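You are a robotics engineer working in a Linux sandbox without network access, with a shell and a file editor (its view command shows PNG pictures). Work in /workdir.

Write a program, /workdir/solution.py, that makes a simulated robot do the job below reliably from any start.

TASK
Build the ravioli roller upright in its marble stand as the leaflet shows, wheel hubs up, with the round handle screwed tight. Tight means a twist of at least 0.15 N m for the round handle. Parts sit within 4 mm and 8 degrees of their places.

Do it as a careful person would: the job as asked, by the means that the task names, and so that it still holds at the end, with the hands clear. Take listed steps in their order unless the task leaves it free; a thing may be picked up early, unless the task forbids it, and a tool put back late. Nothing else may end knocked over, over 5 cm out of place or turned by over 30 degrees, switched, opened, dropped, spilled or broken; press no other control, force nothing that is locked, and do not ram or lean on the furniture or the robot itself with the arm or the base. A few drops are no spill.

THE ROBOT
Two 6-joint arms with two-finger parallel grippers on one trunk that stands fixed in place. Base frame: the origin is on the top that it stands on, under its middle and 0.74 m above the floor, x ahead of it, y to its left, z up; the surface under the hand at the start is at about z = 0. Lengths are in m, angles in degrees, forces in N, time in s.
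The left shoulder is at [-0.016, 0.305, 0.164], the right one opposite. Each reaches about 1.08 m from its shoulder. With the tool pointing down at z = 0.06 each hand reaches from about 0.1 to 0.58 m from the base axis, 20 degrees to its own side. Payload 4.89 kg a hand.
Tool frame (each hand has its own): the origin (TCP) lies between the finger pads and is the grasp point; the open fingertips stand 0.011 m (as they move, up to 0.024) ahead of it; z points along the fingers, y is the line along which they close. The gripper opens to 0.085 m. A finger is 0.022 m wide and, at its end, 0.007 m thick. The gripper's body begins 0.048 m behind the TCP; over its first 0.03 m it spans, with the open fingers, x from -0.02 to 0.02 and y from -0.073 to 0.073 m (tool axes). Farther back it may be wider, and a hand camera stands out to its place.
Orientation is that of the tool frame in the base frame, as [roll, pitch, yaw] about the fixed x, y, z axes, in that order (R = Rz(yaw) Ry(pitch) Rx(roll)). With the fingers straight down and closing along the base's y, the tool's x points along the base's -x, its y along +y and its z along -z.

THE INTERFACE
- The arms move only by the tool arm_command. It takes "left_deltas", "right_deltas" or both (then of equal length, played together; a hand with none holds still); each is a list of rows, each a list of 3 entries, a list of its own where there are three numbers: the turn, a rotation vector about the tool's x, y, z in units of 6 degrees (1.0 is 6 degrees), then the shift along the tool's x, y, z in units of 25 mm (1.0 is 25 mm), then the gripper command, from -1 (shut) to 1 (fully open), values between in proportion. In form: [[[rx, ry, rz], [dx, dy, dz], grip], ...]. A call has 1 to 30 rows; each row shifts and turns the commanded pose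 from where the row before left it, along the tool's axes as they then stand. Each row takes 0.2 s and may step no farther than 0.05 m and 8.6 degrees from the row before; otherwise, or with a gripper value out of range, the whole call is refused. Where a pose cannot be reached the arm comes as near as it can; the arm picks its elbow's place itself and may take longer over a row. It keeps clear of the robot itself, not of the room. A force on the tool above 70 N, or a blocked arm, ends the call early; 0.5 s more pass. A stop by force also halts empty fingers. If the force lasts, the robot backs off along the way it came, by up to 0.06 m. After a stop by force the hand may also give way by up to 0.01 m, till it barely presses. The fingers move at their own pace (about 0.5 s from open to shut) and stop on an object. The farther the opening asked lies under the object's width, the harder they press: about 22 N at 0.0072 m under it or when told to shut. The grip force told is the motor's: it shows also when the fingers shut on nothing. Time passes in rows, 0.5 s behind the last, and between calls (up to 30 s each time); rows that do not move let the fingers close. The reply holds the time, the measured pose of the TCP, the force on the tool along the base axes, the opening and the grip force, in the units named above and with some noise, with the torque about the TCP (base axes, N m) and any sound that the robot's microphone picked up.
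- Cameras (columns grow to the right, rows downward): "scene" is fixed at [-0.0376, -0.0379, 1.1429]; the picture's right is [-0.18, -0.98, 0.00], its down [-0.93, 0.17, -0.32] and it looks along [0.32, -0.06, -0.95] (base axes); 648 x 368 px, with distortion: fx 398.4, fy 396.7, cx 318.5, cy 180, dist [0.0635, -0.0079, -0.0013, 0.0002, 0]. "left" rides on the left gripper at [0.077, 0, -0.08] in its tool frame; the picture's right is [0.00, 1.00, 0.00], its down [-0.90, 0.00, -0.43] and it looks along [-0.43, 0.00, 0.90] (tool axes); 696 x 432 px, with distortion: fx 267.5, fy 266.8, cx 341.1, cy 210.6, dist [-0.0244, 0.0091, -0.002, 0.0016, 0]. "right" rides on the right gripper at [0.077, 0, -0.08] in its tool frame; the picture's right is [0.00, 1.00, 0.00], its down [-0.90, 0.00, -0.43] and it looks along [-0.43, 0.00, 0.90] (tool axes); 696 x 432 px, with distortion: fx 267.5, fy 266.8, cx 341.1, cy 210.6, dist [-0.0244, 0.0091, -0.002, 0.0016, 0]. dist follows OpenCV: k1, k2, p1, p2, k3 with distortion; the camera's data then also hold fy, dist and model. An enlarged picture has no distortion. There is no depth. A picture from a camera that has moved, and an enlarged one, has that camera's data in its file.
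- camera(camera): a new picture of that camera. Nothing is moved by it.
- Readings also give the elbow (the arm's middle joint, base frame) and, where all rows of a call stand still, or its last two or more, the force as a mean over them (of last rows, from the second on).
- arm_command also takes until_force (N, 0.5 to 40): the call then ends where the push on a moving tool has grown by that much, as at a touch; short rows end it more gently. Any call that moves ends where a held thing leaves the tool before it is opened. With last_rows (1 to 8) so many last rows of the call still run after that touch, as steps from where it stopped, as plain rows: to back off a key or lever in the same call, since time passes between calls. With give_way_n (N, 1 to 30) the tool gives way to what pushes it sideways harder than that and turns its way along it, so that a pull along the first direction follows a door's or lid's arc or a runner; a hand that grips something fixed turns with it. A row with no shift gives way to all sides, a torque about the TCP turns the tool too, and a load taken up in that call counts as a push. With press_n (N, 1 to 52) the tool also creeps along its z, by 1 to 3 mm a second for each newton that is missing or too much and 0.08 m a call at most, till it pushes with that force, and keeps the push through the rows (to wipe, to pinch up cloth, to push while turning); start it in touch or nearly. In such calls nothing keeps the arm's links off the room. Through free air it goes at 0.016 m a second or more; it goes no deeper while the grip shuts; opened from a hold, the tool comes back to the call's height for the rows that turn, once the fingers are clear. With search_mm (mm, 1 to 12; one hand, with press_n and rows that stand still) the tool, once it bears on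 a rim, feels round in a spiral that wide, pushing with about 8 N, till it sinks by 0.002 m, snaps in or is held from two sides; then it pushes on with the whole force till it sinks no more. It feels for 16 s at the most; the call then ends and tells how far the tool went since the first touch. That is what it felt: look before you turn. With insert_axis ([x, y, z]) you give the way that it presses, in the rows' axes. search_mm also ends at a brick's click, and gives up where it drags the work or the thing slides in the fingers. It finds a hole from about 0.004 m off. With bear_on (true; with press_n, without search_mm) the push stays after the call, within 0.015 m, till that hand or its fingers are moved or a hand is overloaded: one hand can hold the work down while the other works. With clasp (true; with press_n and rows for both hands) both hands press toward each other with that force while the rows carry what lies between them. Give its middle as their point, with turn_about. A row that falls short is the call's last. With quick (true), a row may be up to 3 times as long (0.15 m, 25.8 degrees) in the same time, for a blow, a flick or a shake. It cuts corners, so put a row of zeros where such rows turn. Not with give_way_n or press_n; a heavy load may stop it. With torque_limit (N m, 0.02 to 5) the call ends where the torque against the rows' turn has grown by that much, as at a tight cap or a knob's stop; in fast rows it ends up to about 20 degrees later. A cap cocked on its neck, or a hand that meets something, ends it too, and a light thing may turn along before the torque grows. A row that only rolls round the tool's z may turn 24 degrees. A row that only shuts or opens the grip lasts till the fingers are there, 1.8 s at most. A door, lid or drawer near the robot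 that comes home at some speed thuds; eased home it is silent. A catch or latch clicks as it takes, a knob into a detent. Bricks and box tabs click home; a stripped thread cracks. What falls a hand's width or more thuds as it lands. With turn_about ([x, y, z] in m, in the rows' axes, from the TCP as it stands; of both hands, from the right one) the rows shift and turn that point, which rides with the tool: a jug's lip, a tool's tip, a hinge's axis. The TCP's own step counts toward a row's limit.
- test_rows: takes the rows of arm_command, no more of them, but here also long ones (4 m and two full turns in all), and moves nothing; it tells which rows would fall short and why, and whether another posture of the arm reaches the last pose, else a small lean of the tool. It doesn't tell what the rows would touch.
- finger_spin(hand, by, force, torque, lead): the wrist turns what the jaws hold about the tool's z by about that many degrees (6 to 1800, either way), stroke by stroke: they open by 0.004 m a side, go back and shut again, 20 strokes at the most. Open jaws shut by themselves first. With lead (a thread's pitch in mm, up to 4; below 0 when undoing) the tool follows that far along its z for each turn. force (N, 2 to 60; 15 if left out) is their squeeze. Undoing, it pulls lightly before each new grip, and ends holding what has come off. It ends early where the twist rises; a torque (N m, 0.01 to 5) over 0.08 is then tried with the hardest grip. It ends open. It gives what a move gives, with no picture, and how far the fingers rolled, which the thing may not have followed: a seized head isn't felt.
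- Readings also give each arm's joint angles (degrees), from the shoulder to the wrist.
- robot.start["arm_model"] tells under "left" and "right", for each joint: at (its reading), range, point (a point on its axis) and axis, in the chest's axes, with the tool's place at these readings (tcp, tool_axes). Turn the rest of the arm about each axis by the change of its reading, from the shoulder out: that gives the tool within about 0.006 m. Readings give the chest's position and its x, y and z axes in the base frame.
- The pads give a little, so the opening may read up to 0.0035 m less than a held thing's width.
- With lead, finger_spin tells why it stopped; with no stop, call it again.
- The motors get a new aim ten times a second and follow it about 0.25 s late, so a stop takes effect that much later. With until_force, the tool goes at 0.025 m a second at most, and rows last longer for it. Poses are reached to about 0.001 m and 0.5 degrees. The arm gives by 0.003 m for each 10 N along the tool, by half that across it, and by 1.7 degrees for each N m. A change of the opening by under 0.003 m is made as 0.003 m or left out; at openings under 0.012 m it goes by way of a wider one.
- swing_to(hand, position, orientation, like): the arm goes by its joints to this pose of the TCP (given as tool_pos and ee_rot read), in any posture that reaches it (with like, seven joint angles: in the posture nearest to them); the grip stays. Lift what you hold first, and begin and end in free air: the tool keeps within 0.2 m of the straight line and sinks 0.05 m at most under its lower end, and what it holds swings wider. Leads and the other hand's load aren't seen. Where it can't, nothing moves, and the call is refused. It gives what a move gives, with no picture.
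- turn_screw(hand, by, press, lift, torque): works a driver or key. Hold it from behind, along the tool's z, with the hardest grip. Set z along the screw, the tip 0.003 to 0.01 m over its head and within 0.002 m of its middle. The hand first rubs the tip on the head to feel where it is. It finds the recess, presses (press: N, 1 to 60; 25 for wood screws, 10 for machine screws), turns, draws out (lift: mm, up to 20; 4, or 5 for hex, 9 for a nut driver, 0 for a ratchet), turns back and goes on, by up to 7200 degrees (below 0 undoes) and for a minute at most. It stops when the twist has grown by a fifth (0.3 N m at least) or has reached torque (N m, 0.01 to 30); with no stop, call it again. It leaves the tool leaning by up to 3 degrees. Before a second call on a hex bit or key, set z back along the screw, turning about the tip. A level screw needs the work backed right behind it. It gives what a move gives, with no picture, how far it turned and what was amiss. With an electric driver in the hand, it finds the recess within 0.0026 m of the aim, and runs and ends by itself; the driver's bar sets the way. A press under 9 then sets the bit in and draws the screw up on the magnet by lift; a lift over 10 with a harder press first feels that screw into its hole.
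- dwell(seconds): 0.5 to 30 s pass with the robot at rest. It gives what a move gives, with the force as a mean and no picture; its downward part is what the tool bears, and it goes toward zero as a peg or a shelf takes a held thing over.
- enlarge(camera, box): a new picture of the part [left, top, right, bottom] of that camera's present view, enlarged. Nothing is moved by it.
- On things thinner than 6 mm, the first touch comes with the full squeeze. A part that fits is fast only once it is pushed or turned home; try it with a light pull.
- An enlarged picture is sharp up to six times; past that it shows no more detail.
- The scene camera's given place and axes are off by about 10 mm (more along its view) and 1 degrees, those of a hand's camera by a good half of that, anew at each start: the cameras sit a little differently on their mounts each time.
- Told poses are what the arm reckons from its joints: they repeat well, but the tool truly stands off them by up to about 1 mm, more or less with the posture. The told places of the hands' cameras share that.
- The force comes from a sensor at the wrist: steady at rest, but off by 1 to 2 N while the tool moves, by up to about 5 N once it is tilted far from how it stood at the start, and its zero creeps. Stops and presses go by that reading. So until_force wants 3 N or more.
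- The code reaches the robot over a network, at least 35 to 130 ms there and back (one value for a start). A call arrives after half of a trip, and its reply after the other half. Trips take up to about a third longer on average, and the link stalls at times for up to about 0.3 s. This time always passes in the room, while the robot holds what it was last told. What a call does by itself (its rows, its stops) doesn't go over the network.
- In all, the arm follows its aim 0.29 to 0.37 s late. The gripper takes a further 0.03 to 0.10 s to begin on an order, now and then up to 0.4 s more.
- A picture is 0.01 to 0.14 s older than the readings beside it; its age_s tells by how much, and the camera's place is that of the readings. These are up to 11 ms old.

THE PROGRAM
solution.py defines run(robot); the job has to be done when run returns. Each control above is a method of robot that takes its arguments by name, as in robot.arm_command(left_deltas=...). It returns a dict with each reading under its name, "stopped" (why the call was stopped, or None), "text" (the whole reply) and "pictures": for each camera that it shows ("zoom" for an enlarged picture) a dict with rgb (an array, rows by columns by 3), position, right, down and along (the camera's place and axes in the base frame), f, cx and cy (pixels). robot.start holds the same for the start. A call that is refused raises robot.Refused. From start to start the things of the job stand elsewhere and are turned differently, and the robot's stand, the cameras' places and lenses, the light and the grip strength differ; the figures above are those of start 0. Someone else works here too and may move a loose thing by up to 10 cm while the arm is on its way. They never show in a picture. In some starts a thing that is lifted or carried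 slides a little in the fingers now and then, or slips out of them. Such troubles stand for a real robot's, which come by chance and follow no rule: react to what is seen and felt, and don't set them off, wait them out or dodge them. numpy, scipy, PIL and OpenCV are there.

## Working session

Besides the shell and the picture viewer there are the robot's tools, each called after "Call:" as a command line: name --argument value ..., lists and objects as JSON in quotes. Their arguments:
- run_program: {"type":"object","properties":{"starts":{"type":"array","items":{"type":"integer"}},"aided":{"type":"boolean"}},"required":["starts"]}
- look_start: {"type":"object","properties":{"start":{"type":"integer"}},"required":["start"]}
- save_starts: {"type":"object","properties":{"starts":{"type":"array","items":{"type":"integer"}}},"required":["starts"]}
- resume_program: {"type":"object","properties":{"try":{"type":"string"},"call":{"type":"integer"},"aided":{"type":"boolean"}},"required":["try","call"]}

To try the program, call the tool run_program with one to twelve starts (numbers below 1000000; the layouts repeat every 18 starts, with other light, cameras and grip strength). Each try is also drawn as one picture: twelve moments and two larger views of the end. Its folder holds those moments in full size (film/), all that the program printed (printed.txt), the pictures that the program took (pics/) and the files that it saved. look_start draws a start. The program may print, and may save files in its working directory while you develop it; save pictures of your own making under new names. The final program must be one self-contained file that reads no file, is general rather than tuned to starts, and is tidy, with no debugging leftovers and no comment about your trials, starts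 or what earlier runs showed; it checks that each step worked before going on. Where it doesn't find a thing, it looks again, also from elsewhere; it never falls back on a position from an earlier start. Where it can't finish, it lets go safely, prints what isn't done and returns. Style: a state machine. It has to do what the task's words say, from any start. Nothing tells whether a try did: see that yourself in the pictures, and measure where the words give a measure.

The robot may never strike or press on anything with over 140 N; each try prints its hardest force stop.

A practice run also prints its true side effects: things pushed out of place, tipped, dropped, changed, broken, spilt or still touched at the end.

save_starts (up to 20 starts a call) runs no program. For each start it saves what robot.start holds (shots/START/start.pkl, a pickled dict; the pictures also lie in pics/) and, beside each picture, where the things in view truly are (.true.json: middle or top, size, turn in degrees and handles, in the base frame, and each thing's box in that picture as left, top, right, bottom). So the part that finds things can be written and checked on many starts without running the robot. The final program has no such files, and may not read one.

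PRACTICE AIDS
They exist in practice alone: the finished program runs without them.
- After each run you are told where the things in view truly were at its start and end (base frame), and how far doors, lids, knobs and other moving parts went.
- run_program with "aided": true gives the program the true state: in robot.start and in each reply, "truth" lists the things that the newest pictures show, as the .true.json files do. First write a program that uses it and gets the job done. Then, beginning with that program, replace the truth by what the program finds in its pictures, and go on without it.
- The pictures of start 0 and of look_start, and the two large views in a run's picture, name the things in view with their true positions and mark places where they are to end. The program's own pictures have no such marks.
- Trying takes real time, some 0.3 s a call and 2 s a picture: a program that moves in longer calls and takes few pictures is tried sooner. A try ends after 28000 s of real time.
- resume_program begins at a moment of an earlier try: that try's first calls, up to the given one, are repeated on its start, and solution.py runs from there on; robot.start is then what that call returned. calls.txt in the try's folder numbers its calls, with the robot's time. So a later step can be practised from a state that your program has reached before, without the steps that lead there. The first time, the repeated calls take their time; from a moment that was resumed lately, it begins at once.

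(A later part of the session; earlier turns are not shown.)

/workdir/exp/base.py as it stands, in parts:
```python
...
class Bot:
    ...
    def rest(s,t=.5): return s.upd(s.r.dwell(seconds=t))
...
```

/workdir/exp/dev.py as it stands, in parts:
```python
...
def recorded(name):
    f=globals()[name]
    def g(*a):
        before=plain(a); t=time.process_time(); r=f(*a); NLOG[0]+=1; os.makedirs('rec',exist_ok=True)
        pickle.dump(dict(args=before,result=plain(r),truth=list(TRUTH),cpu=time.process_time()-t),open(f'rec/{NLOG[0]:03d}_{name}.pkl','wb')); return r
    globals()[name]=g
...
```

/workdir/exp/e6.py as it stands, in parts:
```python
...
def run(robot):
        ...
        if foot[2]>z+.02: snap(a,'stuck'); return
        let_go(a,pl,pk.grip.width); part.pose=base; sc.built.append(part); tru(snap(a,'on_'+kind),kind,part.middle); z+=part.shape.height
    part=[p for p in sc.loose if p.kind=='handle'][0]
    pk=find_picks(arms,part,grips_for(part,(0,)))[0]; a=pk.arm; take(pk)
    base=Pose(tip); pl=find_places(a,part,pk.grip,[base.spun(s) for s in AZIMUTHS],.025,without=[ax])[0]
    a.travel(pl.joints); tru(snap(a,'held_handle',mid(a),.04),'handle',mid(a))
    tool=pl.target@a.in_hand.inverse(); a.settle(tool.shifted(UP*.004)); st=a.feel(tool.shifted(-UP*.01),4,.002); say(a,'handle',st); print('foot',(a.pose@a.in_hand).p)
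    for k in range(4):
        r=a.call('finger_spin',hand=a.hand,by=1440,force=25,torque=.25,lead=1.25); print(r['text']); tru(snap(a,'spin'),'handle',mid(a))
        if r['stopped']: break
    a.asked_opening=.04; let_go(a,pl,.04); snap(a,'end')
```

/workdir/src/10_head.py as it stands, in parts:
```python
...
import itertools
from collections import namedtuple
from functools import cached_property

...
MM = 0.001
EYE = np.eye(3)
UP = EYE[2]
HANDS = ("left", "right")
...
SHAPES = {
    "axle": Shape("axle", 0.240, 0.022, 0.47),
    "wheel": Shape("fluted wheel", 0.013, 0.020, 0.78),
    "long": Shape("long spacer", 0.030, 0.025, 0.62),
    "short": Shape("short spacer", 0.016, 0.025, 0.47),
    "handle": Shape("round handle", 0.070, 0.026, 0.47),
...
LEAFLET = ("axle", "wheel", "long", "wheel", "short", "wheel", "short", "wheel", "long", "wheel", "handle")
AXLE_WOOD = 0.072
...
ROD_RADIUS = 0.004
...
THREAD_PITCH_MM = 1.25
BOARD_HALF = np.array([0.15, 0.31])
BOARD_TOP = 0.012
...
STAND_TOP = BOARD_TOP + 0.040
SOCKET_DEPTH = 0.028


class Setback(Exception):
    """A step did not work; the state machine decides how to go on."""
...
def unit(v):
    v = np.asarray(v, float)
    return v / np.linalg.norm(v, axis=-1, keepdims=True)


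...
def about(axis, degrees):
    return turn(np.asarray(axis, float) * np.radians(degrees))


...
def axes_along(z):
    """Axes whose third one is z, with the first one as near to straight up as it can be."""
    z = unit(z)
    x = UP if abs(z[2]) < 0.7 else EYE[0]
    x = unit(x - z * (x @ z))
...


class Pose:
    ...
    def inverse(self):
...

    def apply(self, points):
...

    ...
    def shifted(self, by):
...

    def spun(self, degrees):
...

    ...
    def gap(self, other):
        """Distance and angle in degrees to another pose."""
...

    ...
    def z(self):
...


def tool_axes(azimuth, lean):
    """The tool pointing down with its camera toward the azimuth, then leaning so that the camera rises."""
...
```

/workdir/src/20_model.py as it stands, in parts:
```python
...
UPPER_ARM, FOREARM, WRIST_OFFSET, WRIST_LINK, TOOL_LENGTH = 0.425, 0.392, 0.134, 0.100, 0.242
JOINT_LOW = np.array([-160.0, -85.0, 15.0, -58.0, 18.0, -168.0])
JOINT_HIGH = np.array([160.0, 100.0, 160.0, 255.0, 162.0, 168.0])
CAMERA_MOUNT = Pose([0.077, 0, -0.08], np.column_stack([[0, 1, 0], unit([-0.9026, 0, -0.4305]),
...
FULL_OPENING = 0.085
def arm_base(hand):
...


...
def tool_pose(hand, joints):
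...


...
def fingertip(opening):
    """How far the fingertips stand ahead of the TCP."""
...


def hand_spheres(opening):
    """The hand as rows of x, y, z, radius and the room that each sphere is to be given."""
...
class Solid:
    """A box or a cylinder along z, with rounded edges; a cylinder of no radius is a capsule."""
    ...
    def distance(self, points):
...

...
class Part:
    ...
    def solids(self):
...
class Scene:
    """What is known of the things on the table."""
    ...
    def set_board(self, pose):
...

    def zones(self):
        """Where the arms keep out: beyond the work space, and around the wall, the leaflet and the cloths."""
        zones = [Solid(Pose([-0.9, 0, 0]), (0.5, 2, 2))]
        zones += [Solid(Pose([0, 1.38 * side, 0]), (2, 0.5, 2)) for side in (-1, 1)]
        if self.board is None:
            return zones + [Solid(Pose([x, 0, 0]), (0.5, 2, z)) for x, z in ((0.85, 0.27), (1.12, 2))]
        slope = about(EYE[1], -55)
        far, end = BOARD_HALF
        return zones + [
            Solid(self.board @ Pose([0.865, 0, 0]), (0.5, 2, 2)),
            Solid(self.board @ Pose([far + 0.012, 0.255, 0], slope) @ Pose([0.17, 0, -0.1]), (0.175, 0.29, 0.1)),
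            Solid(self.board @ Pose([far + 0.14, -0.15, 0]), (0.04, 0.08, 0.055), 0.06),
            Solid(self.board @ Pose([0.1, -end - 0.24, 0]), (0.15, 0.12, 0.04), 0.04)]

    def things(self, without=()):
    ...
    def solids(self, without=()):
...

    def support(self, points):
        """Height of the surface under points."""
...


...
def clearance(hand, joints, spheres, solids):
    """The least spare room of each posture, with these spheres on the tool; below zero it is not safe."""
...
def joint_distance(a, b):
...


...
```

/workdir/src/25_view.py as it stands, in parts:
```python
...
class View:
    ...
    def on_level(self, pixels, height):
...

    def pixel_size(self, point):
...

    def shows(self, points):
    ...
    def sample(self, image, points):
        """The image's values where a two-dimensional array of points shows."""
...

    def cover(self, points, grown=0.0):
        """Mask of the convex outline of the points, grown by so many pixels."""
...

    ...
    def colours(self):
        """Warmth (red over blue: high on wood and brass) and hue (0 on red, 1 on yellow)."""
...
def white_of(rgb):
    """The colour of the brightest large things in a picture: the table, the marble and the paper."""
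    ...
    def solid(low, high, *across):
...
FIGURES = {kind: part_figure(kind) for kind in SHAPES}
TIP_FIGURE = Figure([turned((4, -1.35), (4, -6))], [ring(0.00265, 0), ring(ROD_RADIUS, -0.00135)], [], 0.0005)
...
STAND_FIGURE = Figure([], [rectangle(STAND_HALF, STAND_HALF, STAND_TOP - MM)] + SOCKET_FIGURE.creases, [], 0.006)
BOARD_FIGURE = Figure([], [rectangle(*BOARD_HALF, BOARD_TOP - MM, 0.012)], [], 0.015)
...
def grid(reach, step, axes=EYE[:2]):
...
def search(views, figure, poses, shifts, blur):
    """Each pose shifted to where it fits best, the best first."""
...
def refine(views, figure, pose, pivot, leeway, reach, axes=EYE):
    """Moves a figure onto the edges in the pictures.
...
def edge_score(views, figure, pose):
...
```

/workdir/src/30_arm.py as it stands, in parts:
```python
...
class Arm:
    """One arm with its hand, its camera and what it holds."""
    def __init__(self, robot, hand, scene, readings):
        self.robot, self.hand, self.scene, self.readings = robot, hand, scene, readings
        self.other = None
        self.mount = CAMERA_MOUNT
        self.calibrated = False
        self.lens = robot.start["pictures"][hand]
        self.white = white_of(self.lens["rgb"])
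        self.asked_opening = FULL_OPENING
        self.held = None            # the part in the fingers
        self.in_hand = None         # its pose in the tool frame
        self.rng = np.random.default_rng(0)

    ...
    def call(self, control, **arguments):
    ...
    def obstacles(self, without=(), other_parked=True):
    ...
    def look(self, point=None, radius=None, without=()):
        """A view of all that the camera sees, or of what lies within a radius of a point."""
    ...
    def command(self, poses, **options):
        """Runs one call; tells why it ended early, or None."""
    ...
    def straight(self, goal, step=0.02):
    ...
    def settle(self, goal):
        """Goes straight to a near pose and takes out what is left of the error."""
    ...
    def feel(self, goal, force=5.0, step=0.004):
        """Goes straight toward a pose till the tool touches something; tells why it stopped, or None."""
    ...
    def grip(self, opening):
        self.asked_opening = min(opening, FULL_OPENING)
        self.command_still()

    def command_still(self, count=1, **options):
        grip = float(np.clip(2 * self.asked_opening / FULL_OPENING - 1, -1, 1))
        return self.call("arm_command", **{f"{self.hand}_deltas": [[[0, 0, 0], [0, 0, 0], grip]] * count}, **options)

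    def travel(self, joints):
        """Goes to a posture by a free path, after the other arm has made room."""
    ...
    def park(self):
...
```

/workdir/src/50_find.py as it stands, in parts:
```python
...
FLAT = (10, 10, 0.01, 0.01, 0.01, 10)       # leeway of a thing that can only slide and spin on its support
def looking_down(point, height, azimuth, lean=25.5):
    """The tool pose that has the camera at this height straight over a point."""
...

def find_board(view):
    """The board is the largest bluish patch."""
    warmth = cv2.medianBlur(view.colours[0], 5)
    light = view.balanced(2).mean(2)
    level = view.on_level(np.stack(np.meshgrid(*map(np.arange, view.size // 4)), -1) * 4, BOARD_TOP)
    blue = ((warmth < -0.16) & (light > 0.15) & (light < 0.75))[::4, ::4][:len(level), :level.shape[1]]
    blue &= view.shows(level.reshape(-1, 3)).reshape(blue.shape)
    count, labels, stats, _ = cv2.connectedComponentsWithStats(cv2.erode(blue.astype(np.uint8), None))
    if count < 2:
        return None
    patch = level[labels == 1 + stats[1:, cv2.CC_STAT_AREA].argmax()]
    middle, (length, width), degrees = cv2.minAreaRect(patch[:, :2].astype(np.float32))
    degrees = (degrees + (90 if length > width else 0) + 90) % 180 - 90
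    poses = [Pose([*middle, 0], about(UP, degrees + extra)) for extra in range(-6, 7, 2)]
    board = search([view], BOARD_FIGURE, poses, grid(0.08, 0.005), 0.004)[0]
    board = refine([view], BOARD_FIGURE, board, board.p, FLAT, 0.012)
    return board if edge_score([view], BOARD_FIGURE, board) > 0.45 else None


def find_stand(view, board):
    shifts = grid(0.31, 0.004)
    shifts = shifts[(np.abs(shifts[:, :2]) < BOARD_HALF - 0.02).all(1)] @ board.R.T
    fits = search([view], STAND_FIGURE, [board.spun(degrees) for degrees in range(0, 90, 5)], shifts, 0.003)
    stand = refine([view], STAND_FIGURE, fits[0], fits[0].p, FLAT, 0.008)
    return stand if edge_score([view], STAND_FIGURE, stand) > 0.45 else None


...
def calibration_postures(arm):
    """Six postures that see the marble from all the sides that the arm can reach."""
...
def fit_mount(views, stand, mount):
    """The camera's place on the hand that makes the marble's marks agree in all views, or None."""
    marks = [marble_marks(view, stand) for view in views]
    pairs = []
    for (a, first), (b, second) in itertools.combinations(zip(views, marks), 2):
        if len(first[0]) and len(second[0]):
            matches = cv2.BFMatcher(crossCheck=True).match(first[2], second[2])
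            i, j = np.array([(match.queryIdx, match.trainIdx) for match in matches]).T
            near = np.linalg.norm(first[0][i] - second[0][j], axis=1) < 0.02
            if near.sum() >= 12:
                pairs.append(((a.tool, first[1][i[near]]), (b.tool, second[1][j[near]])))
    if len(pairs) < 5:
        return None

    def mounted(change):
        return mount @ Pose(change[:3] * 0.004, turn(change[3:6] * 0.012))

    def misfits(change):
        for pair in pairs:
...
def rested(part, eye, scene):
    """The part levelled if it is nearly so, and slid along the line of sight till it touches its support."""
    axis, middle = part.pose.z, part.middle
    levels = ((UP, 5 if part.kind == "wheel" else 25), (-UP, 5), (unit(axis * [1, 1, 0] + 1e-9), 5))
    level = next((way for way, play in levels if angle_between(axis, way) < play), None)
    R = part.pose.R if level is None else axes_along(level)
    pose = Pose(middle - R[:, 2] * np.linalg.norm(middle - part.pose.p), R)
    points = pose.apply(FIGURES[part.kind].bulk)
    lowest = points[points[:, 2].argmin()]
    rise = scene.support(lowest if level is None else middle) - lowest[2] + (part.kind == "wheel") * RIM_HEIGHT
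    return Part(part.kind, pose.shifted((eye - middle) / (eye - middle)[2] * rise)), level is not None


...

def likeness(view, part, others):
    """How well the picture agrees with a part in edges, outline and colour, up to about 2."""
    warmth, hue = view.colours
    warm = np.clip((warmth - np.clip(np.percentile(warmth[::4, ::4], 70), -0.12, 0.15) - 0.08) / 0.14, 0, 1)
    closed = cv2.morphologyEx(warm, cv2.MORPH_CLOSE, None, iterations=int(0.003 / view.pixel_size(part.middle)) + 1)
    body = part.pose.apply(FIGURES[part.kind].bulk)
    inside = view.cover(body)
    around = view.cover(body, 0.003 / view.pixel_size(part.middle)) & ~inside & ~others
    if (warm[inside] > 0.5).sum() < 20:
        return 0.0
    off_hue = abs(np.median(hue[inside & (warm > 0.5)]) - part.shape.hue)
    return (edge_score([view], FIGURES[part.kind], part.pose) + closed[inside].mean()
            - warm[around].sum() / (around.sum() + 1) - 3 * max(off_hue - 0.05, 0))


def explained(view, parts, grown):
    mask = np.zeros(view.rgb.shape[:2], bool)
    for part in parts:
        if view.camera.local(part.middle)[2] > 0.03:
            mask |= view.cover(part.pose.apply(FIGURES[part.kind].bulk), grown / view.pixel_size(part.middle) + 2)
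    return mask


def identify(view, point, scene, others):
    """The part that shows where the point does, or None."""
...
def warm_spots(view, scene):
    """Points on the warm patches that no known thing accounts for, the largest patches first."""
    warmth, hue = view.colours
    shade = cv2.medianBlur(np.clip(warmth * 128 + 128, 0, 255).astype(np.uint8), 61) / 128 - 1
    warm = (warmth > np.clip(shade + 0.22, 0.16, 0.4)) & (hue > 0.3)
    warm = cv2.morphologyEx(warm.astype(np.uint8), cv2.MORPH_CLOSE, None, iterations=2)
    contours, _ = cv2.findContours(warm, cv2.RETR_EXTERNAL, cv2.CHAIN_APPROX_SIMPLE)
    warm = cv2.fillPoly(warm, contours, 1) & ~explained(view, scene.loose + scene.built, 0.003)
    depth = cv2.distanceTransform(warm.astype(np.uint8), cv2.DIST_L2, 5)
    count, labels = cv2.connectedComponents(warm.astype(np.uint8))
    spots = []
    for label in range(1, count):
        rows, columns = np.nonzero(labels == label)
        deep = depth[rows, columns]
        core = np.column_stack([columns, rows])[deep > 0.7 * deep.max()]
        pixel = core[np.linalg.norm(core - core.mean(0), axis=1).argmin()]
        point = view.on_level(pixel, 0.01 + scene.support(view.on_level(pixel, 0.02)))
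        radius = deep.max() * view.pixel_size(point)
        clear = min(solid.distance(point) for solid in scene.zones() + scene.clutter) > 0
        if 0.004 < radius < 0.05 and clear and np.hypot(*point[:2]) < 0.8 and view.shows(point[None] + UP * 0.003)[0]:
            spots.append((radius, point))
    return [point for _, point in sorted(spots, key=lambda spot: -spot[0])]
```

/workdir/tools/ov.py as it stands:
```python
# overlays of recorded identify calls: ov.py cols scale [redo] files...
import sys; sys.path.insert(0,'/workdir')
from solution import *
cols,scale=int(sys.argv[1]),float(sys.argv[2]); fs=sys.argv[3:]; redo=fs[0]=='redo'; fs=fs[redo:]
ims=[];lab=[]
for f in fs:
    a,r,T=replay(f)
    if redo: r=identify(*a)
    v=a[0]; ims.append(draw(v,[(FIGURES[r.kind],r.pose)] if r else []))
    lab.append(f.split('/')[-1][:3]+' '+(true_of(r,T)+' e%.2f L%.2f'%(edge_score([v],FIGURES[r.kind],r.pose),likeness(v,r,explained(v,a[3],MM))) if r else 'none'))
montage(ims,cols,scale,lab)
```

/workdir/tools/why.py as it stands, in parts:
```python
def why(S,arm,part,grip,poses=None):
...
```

```bash
cd /workdir
python3 - <<'E'
s=open('src/20_model.py').read()
s=s.replace("Solid(self.board @ Pose([far + 0.14, -0.15, 0]), (0.04, 0.08, 0.055), 0.06),","Solid(self.board @ Pose([far + 0.14, -0.14, 0]), (0.005, 0.025, 0.02), 0.09),")
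s=s.replace("JOINT_LOW = np.array([-160.0, -85.0, 15.0, -58.0, 18.0, -168.0])","JOINT_LOW = np.array([-160.0, -85.0, 15.0, -58.0, 18.0, -170.0])").replace("255.0, 162.0, 168.0]","255.0, 162.0, 170.0]")
s=s.replace('''    def zones(self):''','''    def set_stand(self, pose):
        self.stand = pose
        for part in self.built:
            part.pose = pose.shifted(UP * part.pose.p[2])

    def seat(self):
        """Where the foot of the next part is to sit."""
        heights = [AXLE_WOOD if part.kind == "axle" else part.shape.height for part in self.built]
        return self.stand.shifted(UP * (SOCKET_FLOOR + sum(heights)))

    def zones(self):''')
open('src/20_model.py','w').write(s)
s=open('src/10_head.py').read()
s=s.replace("SOCKET_DEPTH = 0.028\n",'''SOCKET_FLOOR = STAND_TOP - 0.028
TIP_HEIGHT = SOCKET_FLOOR + SHAPES["axle"].height
''').replace("from collections import namedtuple\n","from collections import Counter, namedtuple\nfrom enum import Enum, auto\n")
open('src/10_head.py','w').write(s)

s=open('src/50_find.py').read()
a=s.index("def likeness"); b=s.index("def explained")
s=s[:a]+'''def likeness(view, part, others=False):
    """How well the picture agrees with a part in edges, outline and colour, up to about 2."""
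    warmth, hue = view.colours
    pixel = view.pixel_size(part.middle)
    warm = np.clip((warmth - np.clip(np.percentile(warmth[::4, ::4], 70), -0.12, 0.15) - 0.08) / 0.14, 0, 1)
    closed = cv2.morphologyEx(warm, cv2.MORPH_CLOSE, None, iterations=int(0.003 / pixel) + 1)
    bulk = part.pose.apply(FIGURES[part.kind].bulk)
    inside = view.cover(bulk)
    around = view.cover(bulk, 0.003 / pixel) & ~inside & ~np.asarray(others)
    rows, columns = (index[::7] for index in np.nonzero(inside))
    if len(rows) < 10:
        return 0.0
    shown = view.shows(view.on_level(np.column_stack([columns, rows]), bulk[:, 2].max()))
    inside = rows[shown], columns[shown]
    if (warm[inside] > 0.5).sum() < 10 or shown.mean() < 0.4:
        return 0.0
    off_hue = abs(np.median(hue[inside][warm[inside] > 0.5]) - part.shape.hue)
    return (edge_score([view], FIGURES[part.kind], part.pose) + closed[inside].mean()
            - warm[around].sum() / (around.sum() + 1) - 3 * max(off_hue - 0.06, 0))


'''+s[b:]
s=s.replace('''    levels = ((UP, 5 if part.kind == "wheel" else 25), (-UP, 5), (unit(axis * [1, 1, 0] + 1e-9), 5))
''','''    levels = ((UP, 5 if part.kind == "wheel" else 25), (unit(axis * [1, 1, 0] + 1e-9), 2 if part.kind == "axle" else 5))
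''')
s=s.replace('''    """Points on the warm patches that no known thing accounts for, the largest patches first."""''','''    """Radius and place of each warm patch that no known thing accounts for, the largest first."""''')
s=s.replace('''        clear = min(solid.distance(point) for solid in scene.zones() + scene.clutter) > 0
        if 0.004 < radius < 0.05 and clear''','''        known = scene.zones() + (scene.clutter if radius < 0.0065 else [])
        clear = min(solid.distance(point) for solid in known) > 0
        if 0.0025 < radius < 0.05 and clear''')
s=s.replace('''    return [point for _, point in sorted(spots, key=lambda spot: -spot[0])]
''','''    return sorted(spots, key=lambda spot: -spot[0])


def is_gone(view, part):
    """Whether the picture plainly shows nothing where the part was."""
    bulk = part.pose.apply(FIGURES[part.kind].bulk)
    if not view.shows(bulk + UP * 0.003).all():
        return False
    return np.percentile(view.colours[0][view.cover(bulk)], 65) < 0.12


def note(scene, part):
    """Enters a part in the place of whatever was thought to be there."""
    scene.loose = [old for old in scene.loose if np.linalg.norm(old.middle - part.middle) > 0.016] + [part]
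    scene.clutter = [solid for solid in scene.clutter if part.solids()[0].distance(solid.pose.p) > 0.004]


def scan(arm, centre=None):
    """Brings the scene up to date with what the camera sees, everywhere or near a point."""
    scene = arm.scene
    view = arm.look(without=scene.loose)
    scene.loose = [part for part in scene.loose if not is_gone(view, part)]
    tried = []
    while True:
        spots = [(radius, point) for radius, point in warm_spots(view, scene)
                 if (centre is None or np.linalg.norm(point - centre) < 0.13)
                 and all(np.linalg.norm(point - old) > 0.01 for old in tried)]
        if not spots or len(tried) > 25:
            return view
        radius, point = spots[0]
        tried.append(point)
        close = arm.look(point, 0.06, without=scene.loose)
        part = identify(close, point, scene, scene.loose + scene.built)
        if part is not None:
            note(scene, part)
        elif np.percentile(close.sample(close.colours[0], (point + grid(0.005, MM))[None]), 80) > 0.3:
            scene.clutter.append(Solid(Pose(point - UP * 0.01), (radius + 0.004, radius + 0.012)))


# ---------------------------------------------------------------- measuring before a part is put in place

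def measure_held(arm):
    """Finds out how the part sits between the fingers."""
    part, tool = arm.held, arm.pose
    figure = FIGURES[part.kind]
    pose = tool @ arm.in_hand
    pads = tool.apply([0, 0, fingertip(arm.opening)])
    view = arm.look(Part(part.kind, pose).middle, 0.045 if part.kind in ("axle", "handle") else 0.034, [part])
    best = None
    for reach, tilts in ((0.003, (0,)), (0.012, range(-24, 25, 6))):
        poses = [Pose(pads, turning) @ pose.shifted(-pads) for turning in (about(tool.R[:, 1], t) for t in tilts)]
        for guess in search([view], figure, poses, grid(reach, 0.0006, tool.R.T[::2]), 0.0005)[:3]:
            fit = refine([view], figure, guess, pads, (3, 0.5, 3, 1, 5, 0.7), 0.0015, tool.R)
            score = edge_score([view], figure, fit)
            if best is None or score > best[0] + 0.02:
                best = score, fit
        if best[0] > 0.6:
            break
    if best[0] < 0.35:
        raise Setback(f"the {part.shape.name} can't be made out between the fingers")
    arm.in_hand = tool.inverse() @ best[1]


def find_tip(arm):
    """Where the tip of the rod is."""
    guess = Pose(arm.scene.stand.p + UP * TIP_HEIGHT)
    view = arm.look(guess.p, 0.016, arm.scene.built)
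    tip = search([view], TIP_FIGURE, [guess], grid(0.01, 0.0002), 0.00015)[0]
    tip = refine([view], TIP_FIGURE, tip, tip.p, (2, 2, 0.01, 0.01, 0.01, 0.01), 0.0006)
    return tip.p if edge_score([view], TIP_FIGURE, tip) > 0.35 else None


def refit(views, figure, pose, reach):
    """A flat thing's pose, found anew near where it was, or None."""
    pose = search(views, figure, [pose.spun(degrees) for degrees in (0, -2, 2)], grid(reach, reach / 10), reach / 12)[0]
    pose = refine(views, figure, pose, pose.p, FLAT, reach / 4)
    return pose if edge_score(views, figure, pose) > 0.4 else None
''')
s=s.replace("change[:3] * 0.004","change[:3] * 0.005").replace("< 0.02\n            if near.sum()","< 0.03\n            if near.sum()")
open('src/50_find.py','w').write(s)
E
cat > src/40_grasp.py <<'E'
# ---------------------------------------------------------------- choosing grips

Grip = namedtuple("Grip", "lean in_hand width")     # in_hand: the part's pose in the tool frame
Pick = namedtuple("Pick", "arm part grip tool way_in joints cost")
Place = namedtuple("Place", "target way_out joints cost")

FINGER_PLAY = 0.012
APPROACH = 0.06
HOVER = 0.025
AZIMUTHS = np.arange(0, 360, 10)


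def make_grip(lean, x, back, height, width):
    """The part's axis, at that height, crosses the pads at x and so far back from their tips."""
    R = tool_axes(0, lean).T
    return Grip(lean, Pose(np.array([x, 0, fingertip(width) - back]) - height * R[:, 2], R), width)


def standing_grip(lean, corner, width):
    """From above, down to the corner's height: the more the hand leans, the nearer to that corner."""
    x = -0.0095 * np.clip(lean / 45, -1, 1)
    return make_grip(lean, x, 0, corner + (0.011 - abs(x)) * abs(np.sin(np.radians(lean))), width)


def lying_grip(lean, height, width, depth):
    """Across a lying part, with the fingertips reaching that deep under its axis."""
    slant = np.radians(abs(lean) - 90)
    return make_grip(lean, 0, (depth - 0.011 * abs(np.sin(slant))) / np.cos(slant), height, width)


def is_lying(part):
    return abs(part.pose.z[2]) < 0.6


def grips_for(part, standing_leans, lying_leans):
    width = part.shape.width
    if part.kind == "axle":
        return [lying_grip(lean, height, across, 0.008) for height, across in ((0.057, width), (0.097, 2 * ROD_RADIUS))
                for lean in lying_leans]
    if is_lying(part) and part.kind != "wheel":
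        height = 0.040 if part.kind == "handle" else part.shape.height / 2
        return [lying_grip(lean, height, width, depth) for depth in (0.009, 0.005) for lean in lying_leans]
    corners = {"wheel": (0.005,), "short": (0.0028, 0.006), "long": (0.006, 0.016), "handle": (0.040,)}[part.kind]
    return [standing_grip(lean, corner, width) for corner in corners for lean in standing_leans]


def building_grips(part):
    """Grips with which a part can be put in its place: the rod has to pass in front of the hand's camera."""
    if part.kind == "handle":
        return grips_for(part, (0,), ())
    return grips_for(part, (53, 59), (62, 72, 82) if part.kind == "axle" else (53, 59))


def righting_grips(part):
    """Grips with which a part can be stood upright on the board."""
    return [] if part.kind == "axle" else grips_for(part, (20, 0, 30, 40, -20, -35), (50, 60, 40, -45))


def shifting_grips(part):
    """Grips with which a lying part can be laid elsewhere."""
    return grips_for(part, (), (90, -90, 75, 105, -75, -105, 120, -120))


def lying_poses(pose, rolls):
    return [Pose(pose.p, axes_along(pose.z)).spun(side + roll) for side in (180, 0) for roll in rolls]


def like_poses(part):
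    """All the poses in which the part would lie just as it does."""
    poses = [part.pose]
    if part.kind in ("long", "short"):
        poses.append(part.pose @ Pose([0, 0, part.shape.height], about(EYE[0], 180)))
    if is_lying(part):
        rolls = (0,) if part.kind == "axle" else (0, -12, 12, -25, 25, -38, 38)
        return [like for pose in poses for like in lying_poses(pose, rolls)]
    upright = max(poses, key=lambda pose: pose.z[2])
    return [Pose(upright.p, axes_along(upright.z)).spun(azimuth) for azimuth in AZIMUTHS]


def posture_cost(joints):
    """Prefers postures that are far from the joints' limits."""
    spare = np.minimum(joints - JOINT_LOW, JOINT_HIGH - joints)
    return (np.clip(1 - spare / 35, 0, 1) ** 2).sum(-1) + np.abs(joints[..., 5]) / 400


def free_strokes(arm, strokes, grip, solids):
    """Of lists of tool poses, the free ones: number, joints, and the room that is left above the floors."""
    spheres = hand_spheres(grip.width + FINGER_PLAY)
    joints = inverse(arm.hand, [pose for stroke in strokes for pose in stroke]).reshape(len(strokes), -1, 6)
    numbers = np.nonzero(np.nan_to_num(np.abs(np.diff(joints, axis=1)), nan=360).max((1, 2)) < 45)[0]
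    rooms = np.zeros(len(strokes))
    for subset, poses in ((arm.scene.floors, slice(1)), (solids, slice(1)), (solids, slice(None))):
        if len(numbers):
            kept = [solid for solid in subset if subset is not solids or solid not in arm.scene.floors]
            room = clearance(arm.hand, joints[numbers, poses].reshape(-1, 6), spheres, kept)
            rooms[numbers] = room.reshape(len(numbers), -1).min(1)
            numbers = numbers[rooms[numbers] > 0.5 * MM]
    return [(number, joints[number], rooms[number]) for number in numbers]


def find_picks(arms, part, grips, without=()):
    """The ways to take a part where it is, the best first."""
    picks = []
    for arm, (rank, grip) in itertools.product(arms, enumerate(grips)):
        tools = [pose @ grip.in_hand.inverse() for pose in like_poses(part)]
        options = [(tool, way) for tool in tools for way in (UP, unit(0.4 * UP - tool.z)) if tool.z[2] < -0.2]
        strokes = [[tool.shifted(way * APPROACH * t) for t in (0, 0.15, 0.4, 0.7, 1)] for tool, way in options]
        for k, joints, room in free_strokes(arm, strokes, grip, arm.obstacles((part, *without))) if options else ():
            tool, way = options[k]
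            cost = (posture_cost(joints).max() + 4 * max(1 - room / 0.015, 0) ** 2 + 0.3 * rank
                    + 4 * abs(tool.R[2, 1]) + (1 - way[2]) + np.linalg.norm(tool.p - arm_base(arm.hand))
                    + 2 * sum(gap < 0.015 and angle < 25 for gap, angle in map(tool.gap, arm.failed_grasps)))
            picks.append(Pick(arm, part, grip, tool, way, joints[-1], cost))
    return sorted(picks, key=lambda pick: pick.cost)


def find_places(arm, part, grip, targets, rise):
    """The ways to bring a part straight down to one of these poses and to get clear, the best first."""
    tools = [target @ grip.in_hand.inverse() for target in targets]
    ways = [unit(0.3 * UP - tool.z) * APPROACH for tool in tools]
    strokes = [[tool.shifted(UP * rise * t) for t in (0, 0.25, 0.5, 0.75, 1)] for tool in tools]
    strokes = [stroke[:1] + [tool.shifted(way * t) for t in (0.3, 1, 0.5)] + stroke[1:]
               for stroke, tool, way in zip(strokes, tools, ways)]
    places = [Place(targets[k], ways[k], joints[-1], posture_cost(joints).max() + 3 * max(1 - room / 0.02, 0) ** 2
                    + joint_distance(joints[-1], arm.joints) / 200)
              for k, joints, room in free_strokes(arm, strokes, grip, arm.obstacles((part,)))]
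    return sorted(places, key=lambda place: place.cost)


def building_places(arm, part, grip):
    seat = arm.scene.seat()
    if part.kind == "axle":
        return find_places(arm, part, grip, [seat.spun(side) for side in (0, 90, 180, 270)],
                           STAND_TOP + HOVER - SOCKET_FLOOR)
    return find_places(arm, part, grip, [seat.spun(azimuth) for azimuth in AZIMUTHS], TIP_HEIGHT + HOVER - seat.p[2])


def building_pick(arms, part):
    """The best pick after which the part can be put in its place, or None."""
    return next((pick for pick in distinct(find_picks(arms, part, building_grips(part)))
                 if building_places(pick.arm, part, pick.grip)), None)


def distinct(picks):
    """The best pick for each arm and grip."""
    best = {}
    for pick in picks:
        best.setdefault((pick.arm, id(pick.grip)), pick)
    return list(best.values())


def free_spots(scene, part):
    """Points on the board that are far from other things and from each other, the best first."""
    flat = grid(0.31, 0.02)
    points = scene.board.apply(flat[(np.abs(flat[:, :2]) < BOARD_HALF - 0.04).all(1)] + UP * BOARD_TOP)
    others = scene.things([part]) + scene.clutter + scene.zones()
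    room = np.min([solid.distance(points + UP * 0.005) for solid in others], 0)
    merit = np.minimum(room, 0.09) - 0.1 * np.abs(points[:, 0] - 0.33) - 0.05 * np.abs(np.abs(points[:, 1]) - 0.15)
    spots = []
    for k in np.argsort(-merit):
        if room[k] > 0.04 and all(np.linalg.norm(points[k] - spot) > 0.05 for spot in spots):
            spots.append(points[k])
    return spots[:8]


def resting_places(arm, part, grip, lying):
    """Ways to set the part down on free spots, spot by spot."""
    for spot in free_spots(arm.scene, part):
        if lying:
            middle = spot + UP * part.shape.width / 2
            ways = [about(UP, azimuth) @ EYE[0] for azimuth in AZIMUTHS[::3]]
            feet = [Pose(middle - way * part.shape.height / 2, axes_along(way)) for way in ways]
            targets = [lying_poses(foot, (0,))[int(grip.lean < 0)] for foot in feet]
            others = arm.scene.things([part]) + arm.scene.clutter + arm.scene.zones()
            load = part.spheres()[:, :3]
            targets = [target for target in targets if (arm.scene.support(target.apply(load)) == BOARD_TOP).all()
                       and min(solid.distance(target.apply(load)).min() for solid in others) > 0.025]
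        else:
            targets = [Pose(spot).spun(azimuth) for azimuth in AZIMUTHS[::2]]
        if targets:
            yield from find_places(arm, part, grip, targets, 0.045)[:None if lying else 1]


def staging_plan(arms, part):
    """A pick and a place after which the part is easier to take, or None."""
    def then_easy(target, lying):
        moved = Part(part.kind, target)
        grips = building_grips(moved) + (righting_grips(moved)[:1] if lying else [])
        return any(pick.cost < 3 for pick in find_picks(arms, moved, grips[:2], [part]))

    for grips, lying in ((righting_grips(part), False), (shifting_grips(part), True)):
        for pick in distinct(find_picks(arms, part, grips))[:5]:
            for place in resting_places(pick.arm, part, pick.grip, lying):
                if then_easy(place.target, lying):
                    return pick, place
    return None


E
python3 - <<'E'
s=open('/workdir/src/30_arm.py').read()
s=s.replace('''        self.rng = ''','''        self.failed_grasps = []
        self.rng = ''')
s=s.replace('''    def command_still(self, count=1, **options):
        grip = float(np.clip(2 * self.asked_opening / FULL_OPENING - 1, -1, 1))
        return self.call("arm_command", **{f"{self.hand}_deltas": [[[0, 0, 0], [0, 0, 0], grip]] * count}, **options)
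''','''    def rest(self):
        self.command([self.pose])

    def has_hold(self, width):
        return 0.88 * width - 0.002 < self.opening < 1.05 * width + 0.0015
''').replace("        self.command_still()\n","        self.rest()\n")
open('/workdir/src/30_arm.py','w').write(s)
E
cat > src/80_job.py <<'E'
# ---------------------------------------------------------------- the job

class State(Enum):
    RAISE_HANDS = auto()
    FIND_STAND = auto()
    CALIBRATE = auto()
    SURVEY = auto()
    CHOOSE = auto()
    TAKE = auto()
    SET_DOWN = auto()
    PLANT_AXLE = auto()
    THREAD = auto()
    START_HANDLE = auto()
    TIGHTEN = auto()
    INSPECT = auto()
    RECOVER = auto()
    GIVE_UP = auto()
    END = auto()


# Where the cameras look down from: hand, x, y, height, azimuth.
STATIONS = [("left", 0.42, 0.12, 0.5, 180), ("right", 0.42, -0.16, 0.5, 180), ("right", 0.22, 0.1, 0.5, 180),
            ("left", 0.22, -0.1, 0.5, 180), ("left", 0.3, 0.25, 0.42, 120), ("right", 0.3, -0.25, 0.42, 240),
            ("right", 0.46, -0.45, 0.5, 180), ("left", 0.46, 0.45, 0.5, 180), ("left", 0.1, 0.15, 0.4, 215),
            ("right", 0.1, -0.15, 0.4, 145)]
SIDESTEPS = [np.zeros(3)] + [about(UP, azimuth) @ [radius, 0, 0] for radius, azimuths in (
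    (0.0012, range(0, 360, 90)), (0.0024, range(30, 390, 60))) for azimuth in azimuths]
MOST_SETBACKS = 10          # for one part
MOST_STATES = 60            # for one part
TIGHTENING_TORQUE = 0.3


class Job:
    """Each state is the method of its name. It returns the next state, or raises Setback."""

    def __init__(self, robot):
        self.scene = Scene()
        readings = dict(robot.start)
        self.arms = [Arm(robot, hand, self.scene, readings) for hand in HANDS]
        self.arms[0].other, self.arms[1].other = self.arms[::-1]
        self.arm = self.arms[0]     # the one at work
        self.pick = None            # how the present part is taken
        self.place = None           # where it is to be set down, if not on the roller
        self.setbacks = 0
        self.states = 0
        self.tight = False

    def run(self):
        state = State.RAISE_HANDS
        while state is not State.END:
            self.states += 1
            try:
                state = getattr(self, state.name.lower())()
            except (Setback, self.arm.robot.Refused) as setback:
                print(f"{state.name}: {setback}")
                self.setbacks += 1
                state = State.RECOVER
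            if state is not State.END and (self.setbacks > MOST_SETBACKS or self.states > MOST_STATES):
                state = State.GIVE_UP

    def missing(self):
        return Counter(LEAFLET[len(self.scene.built):]) - Counter(part.kind for part in self.scene.loose)

    def stations(self):
        """Brings a camera to one station after the other, beginning elsewhere after each setback."""
        start = self.setbacks % 4
        for hand, x, y, height, azimuth in STATIONS[start:] + STATIONS[:start]:
            arm = self.arms[HANDS.index(hand)]
            joints = inverse(hand, [looking_down((x, y), height, azimuth)])[0]
            if clearance(hand, joints, hand_spheres(FULL_OPENING), arm.obstacles())[0] > 0.005:
                arm.travel(joints)
                arm.grip(0 if arm.held else FULL_OPENING)
                yield arm

    def raise_hands(self):
        for arm in self.arms:
            raised = Pose([*arm.pose.p[:2], max(arm.pose.p[2], 0.40)], arm.pose.R)
            arm.straight(raised, 0.04)
            arm.straight(raised.shifted(-EYE[0] * max(raised.p[0] - 0.48, 0)), 0.04)
        return State.FIND_STAND

    def find_stand(self):
        for arm in self.stations():
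            view = arm.look(without=[self.scene.stand, *self.scene.built])
            arm.white = view.white = white_of(view.rgb)
            board = locate_board(view)
            stand = board and locate_stand(view, board)
            if stand:
                self.scene.set_board(board)
                self.scene.set_stand(stand)
                return self.next_state()
        raise Setback("the stand is not to be seen")

    def calibrate(self):
        scene = self.scene
        arm = next(arm for arm in self.arms if not arm.calibrated)
        views = []
        for joints in calibration_postures(arm):
            arm.travel(joints)
            arm.rest()
            views.append(arm.look(scene.stand.p + UP * STAND_TOP, 0.085, [scene.stand]))
        mount = fit_mount(views, scene.stand, arm.mount)
        for view in views:
            view.camera = view.tool @ (mount or arm.mount)
        stand = mount and refit(views, STAND_FIGURE, scene.stand, 0.02)
        if not stand:
            self.setbacks += 1
            return State.FIND_STAND
        arm.mount, arm.calibrated = mount, True
        scene.set_stand(stand)
        return self.next_state()

    def survey(self):
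        scene = self.scene
        for count, arm in enumerate(self.stations(), 1):
            view = arm.look(without=[scene.stand, *scene.built])
            arm.white = view.white = white_of(view.rgb)
            if not scene.surveyed:
                scene.set_board(refit([view], BOARD_FIGURE, scene.board, 0.025) or scene.board)
            if edge_score([view], STAND_FIGURE, scene.stand) < 0.3:
                scene.set_stand(locate_stand(view, scene.board) or scene.stand)
            scan(arm)
            if not self.missing() and (scene.surveyed or count >= 2):
                break
        scene.surveyed = True
        if all(part.kind != LEAFLET[len(scene.built)] for part in scene.loose):
            raise Setback(f"no {SHAPES[LEAFLET[len(scene.built)]].name} is to be seen")
        return State.CHOOSE

    def choose(self):
        """Plans to build a part in, else to stage it, else to clear a neighbour out of its way."""
        parts = [part for part in self.scene.loose if part.kind == LEAFLET[len(self.scene.built)]]
        if not parts:
            return State.SURVEY
        picks = [pick for pick in (building_pick(self.arms, part) for part in parts) if pick]
        if picks:
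            self.pick, self.place = min(picks, key=lambda pick: pick.cost), None
            return State.TAKE
        gaps = {other: min(np.linalg.norm(other.middle - part.middle) for part in parts) for other in self.scene.loose}
        for part in sorted((other for other in gaps if gaps[other] < 0.12), key=gaps.get):
            plan = staging_plan(self.arms, part)
            if plan:
                self.pick, self.place = plan
                return State.TAKE
        for part in parts:
            self.scene.loose.remove(part)
        raise Setback(f"the {parts[0].shape.name} can't be taken where it is")

    def take(self):
        scene, pick = self.scene, self.pick
        arm = self.arm = pick.arm
        arm.failed_grasps.append(pick.tool)
        arm.grip(pick.grip.width + FINGER_PLAY)
        arm.travel(pick.joints)
        arm.rest()
        scene.loose.remove(pick.part)
        middle = pick.part.middle
        part = identify(arm.look(middle, 0.05), middle, scene, scene.loose + scene.built)
        if part:
            note(scene, part)
        scan(arm, middle)
        again = find_picks([arm], part, [pick.grip]) if part in scene.loose and part.kind == pick.part.kind else []
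        again = [new for new in again if new.tool.gap(pick.tool)[0] < 0.012 and new.tool.gap(pick.tool)[1] < 12
                 and new.way_in @ pick.way_in > 0.97]
        if not again:
            if part:
                arm.failed_grasps.pop()
            return State.CHOOSE
        self.pick = pick = min(again, key=lambda new: new.cost)

        above = pick.tool.shifted(pick.way_in * APPROACH)
        arm.straight(above)
        arm.settle(pick.tool.shifted(pick.way_in * 0.03))
        arm.feel(pick.tool)
        if arm.pose.gap(pick.tool)[0] < 0.002:
            arm.settle(pick.tool)
            arm.grip(0)
        if not arm.has_hold(pick.grip.width):
            arm.grip(pick.grip.width + FINGER_PLAY)
            arm.straight(above)
            raise Setback(f"the fingers did not close on the {part.shape.name}")
        arm.failed_grasps.pop()
        arm.held, arm.in_hand = part, pick.grip.in_hand
        scene.loose.remove(part)
        arm.straight(above, 0.012)
        return self.next_state()

    def held_grip(self):
        return self.pick.grip._replace(in_hand=self.arm.in_hand)

    def let_go(self, place):
        arm = self.arm
        arm.held.pose = place.target
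        arm.grip(self.pick.grip.width + FINGER_PLAY)
        arm.held = None
        arm.straight(arm.pose.shifted(place.way_out), 0.015)

    def count_built(self, part):
        self.scene.built.append(part)
        self.setbacks = self.states = 0
        for arm in self.arms:
            arm.failed_grasps.clear()

    def set_down(self):
        arm, part, place = self.arm, self.arm.held, self.place
        arm.travel(place.joints)
        arm.rest()
        measure_held(arm)
        tool = place.target @ arm.in_hand.inverse()
        arm.settle(tool.shifted(UP * 0.02))
        arm.feel(tool.shifted(-UP * 0.004), 4, 0.003)
        if arm.pose.p[2] > tool.p[2] + 0.004:
            self.scene.clutter.append(Solid(Pose(place.target.p), (0.02, 0.015)))
            arm.straight(tool.shifted(UP * 0.045))
            self.place = self.any_resting_place()
            raise Setback(f"something lies where the {part.shape.name} was to be set down")
        self.scene.loose.append(part)
        self.let_go(place)
        return State.CHOOSE

    def any_resting_place(self):
        arm = self.arm
        lying = arm.held.kind == "axle" or abs(self.pick.grip.lean) > 62
        return next(resting_places(arm, arm.held, self.held_grip(), lying), None)

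    def hover(self, sight):
        """Brings the held part over its place and measures it. sight: the camera's ray to the place."""
        arm, part = self.arm, self.arm.held
        places = building_places(arm, part, self.held_grip())
        if not places:
            self.place = self.any_resting_place()
            raise Setback(f"the {part.shape.name} can't be put in its place as it is held")
        place = places[min(self.setbacks * 2, len(places) - 1) if len(places) > 4 else 0]
        above = tool_pose(arm.hand, place.joints)
        eye, ray = (above @ arm.mount).p, above.R @ about(EYE[1], -sight) @ UP
        goal = place.target.p * [1, 1, 0] + UP * (STAND_TOP if part.kind == "axle" else TIP_HEIGHT)
        aside = inverse(arm.hand, [above.shifted(goal - eye - ray * (goal - eye)[2] / ray[2])])[0]
        arm.travel(aside if clearance(arm.hand, aside, arm.spheres(), arm.obstacles())[0] > 0.002 else place.joints)
        arm.rest()
        measure_held(arm)
        return place

    def feel_in(self, mouth, depth):
        """Lowers the held part's foot through a mouth till it is so deep in it, trying a little aside if need be."""
        arm = self.arm
        tool = mouth @ arm.in_hand.inverse()
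        arm.straight(tool.shifted(UP * HOVER))
        for aside in SIDESTEPS:
            arm.settle(tool.shifted(aside + UP * 0.004))
            arm.feel(tool.shifted(aside - UP * (depth + 0.005)), 5, 0.003)
            if not arm.has_hold(self.pick.grip.width):
                break
            if arm.pose.p[2] < tool.p[2] - depth:
                return tool.shifted(aside)
        arm.straight(tool.shifted(UP * HOVER))
        raise Setback(f"the {arm.held.shape.name} did not go in")

    def slide_down(self, tool, height):
        """Carries a part that has gone in down to the height of its seat, easing it past what it catches on."""
        arm = self.arm
        seated = tool.shifted(UP * (height - (tool @ arm.in_hand).p[2]))
        for _ in range(8):
            arm.feel(seated.shifted(-UP * 0.005), 6, 0.007)
            left = arm.pose.p[2] - seated.p[2]
            if left < 0.003 or not arm.has_hold(self.pick.grip.width):
                return
            arm.command([seated.shifted(about(UP, 60 * k) @ [MM * (k < 7), 0, left - 0.0004 * k]) for k in range(1, 8)])
        raise Setback(f"the {arm.held.shape.name} is stuck above its seat")

    def plant_axle(self):
        arm, scene, axle = self.arm, self.scene, self.arm.held
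        place = self.hover(52)
        top = scene.stand.p + UP * STAND_TOP
        views = [arm.look(top, radius, [scene.stand]) for radius in (0.1, 0.025)]
        stand = refit(views, STAND_FIGURE, scene.stand, 0.01)
        if not stand:
            return State.FIND_STAND
        target = stand @ scene.stand.inverse() @ place.target
        scene.set_stand(stand)
        tool = self.feel_in(target.shifted(UP * (STAND_TOP - SOCKET_FLOOR)), 0.005)
        self.slide_down(tool, SOCKET_FLOOR)
        self.count_built(axle)
        self.let_go(place._replace(target=target))
        return State.CHOOSE

    def thread(self):
        arm, part = self.arm, self.arm.held
        place = self.hover(56)
        tip = find_tip(arm)
        if tip is None:
            return State.FIND_STAND
        tool = self.feel_in(Pose(tip, place.target.R), 0.004)
        self.slide_down(tool, place.target.p[2])
        self.count_built(part)
        self.let_go(place)
        return State.CHOOSE

    def start_handle(self):
        arm = self.arm
        self.place = self.hover(10)
        tip = find_tip(arm)
        if tip is None:
            self.place = None
            return State.FIND_STAND
        self.feel_in(Pose(tip, self.place.target.R), 0.003)
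        return State.TIGHTEN

    def tighten(self):
        arm, handle = self.arm, self.arm.held
        rolled = 0
        while rolled < 3000 and not self.tight:
            reply = arm.call("finger_spin", hand=arm.hand, by=1440, force=25, torque=TIGHTENING_TORQUE,
                             lead=THREAD_PITCH_MM)
            rolled += max(reply["fingers rolled"], 100)
            self.tight = "torque" in (reply["stopped"] or "")
            print(rolled, reply["stopped"])
        self.count_built(handle)
        self.let_go(self.place)
        return State.INSPECT

    def inspect(self):
        for arm in self.arms:
            arm.park()
        return State.END

    def recover(self):
        arm = self.arm
        if arm.held and not arm.has_hold(self.pick.grip.width):
            arm.held = None
            arm.grip(self.pick.grip.width + FINGER_PLAY)
        return self.next_state()

    def next_state(self):
        if self.scene.stand is None:
            return State.FIND_STAND
        if not all(arm.calibrated for arm in self.arms):
            return State.CALIBRATE
        if self.arm.held is None:
            return State.SURVEY if self.missing() else State.CHOOSE
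        if self.place:
            return State.SET_DOWN
        return {"axle": State.PLANT_AXLE, "handle": State.START_HANDLE}.get(self.arm.held.kind, State.THREAD)

    def give_up(self):
        print("Not done:", ", ".join(SHAPES[kind].name for kind in LEAFLET[len(self.scene.built):]))
        return State.END


def run(robot):
    Job(robot).run()
E
sed -i 's/def find_board/def locate_board/; s/def find_stand/def locate_stand/' src/50_find.py
```

```text
(no output)
```

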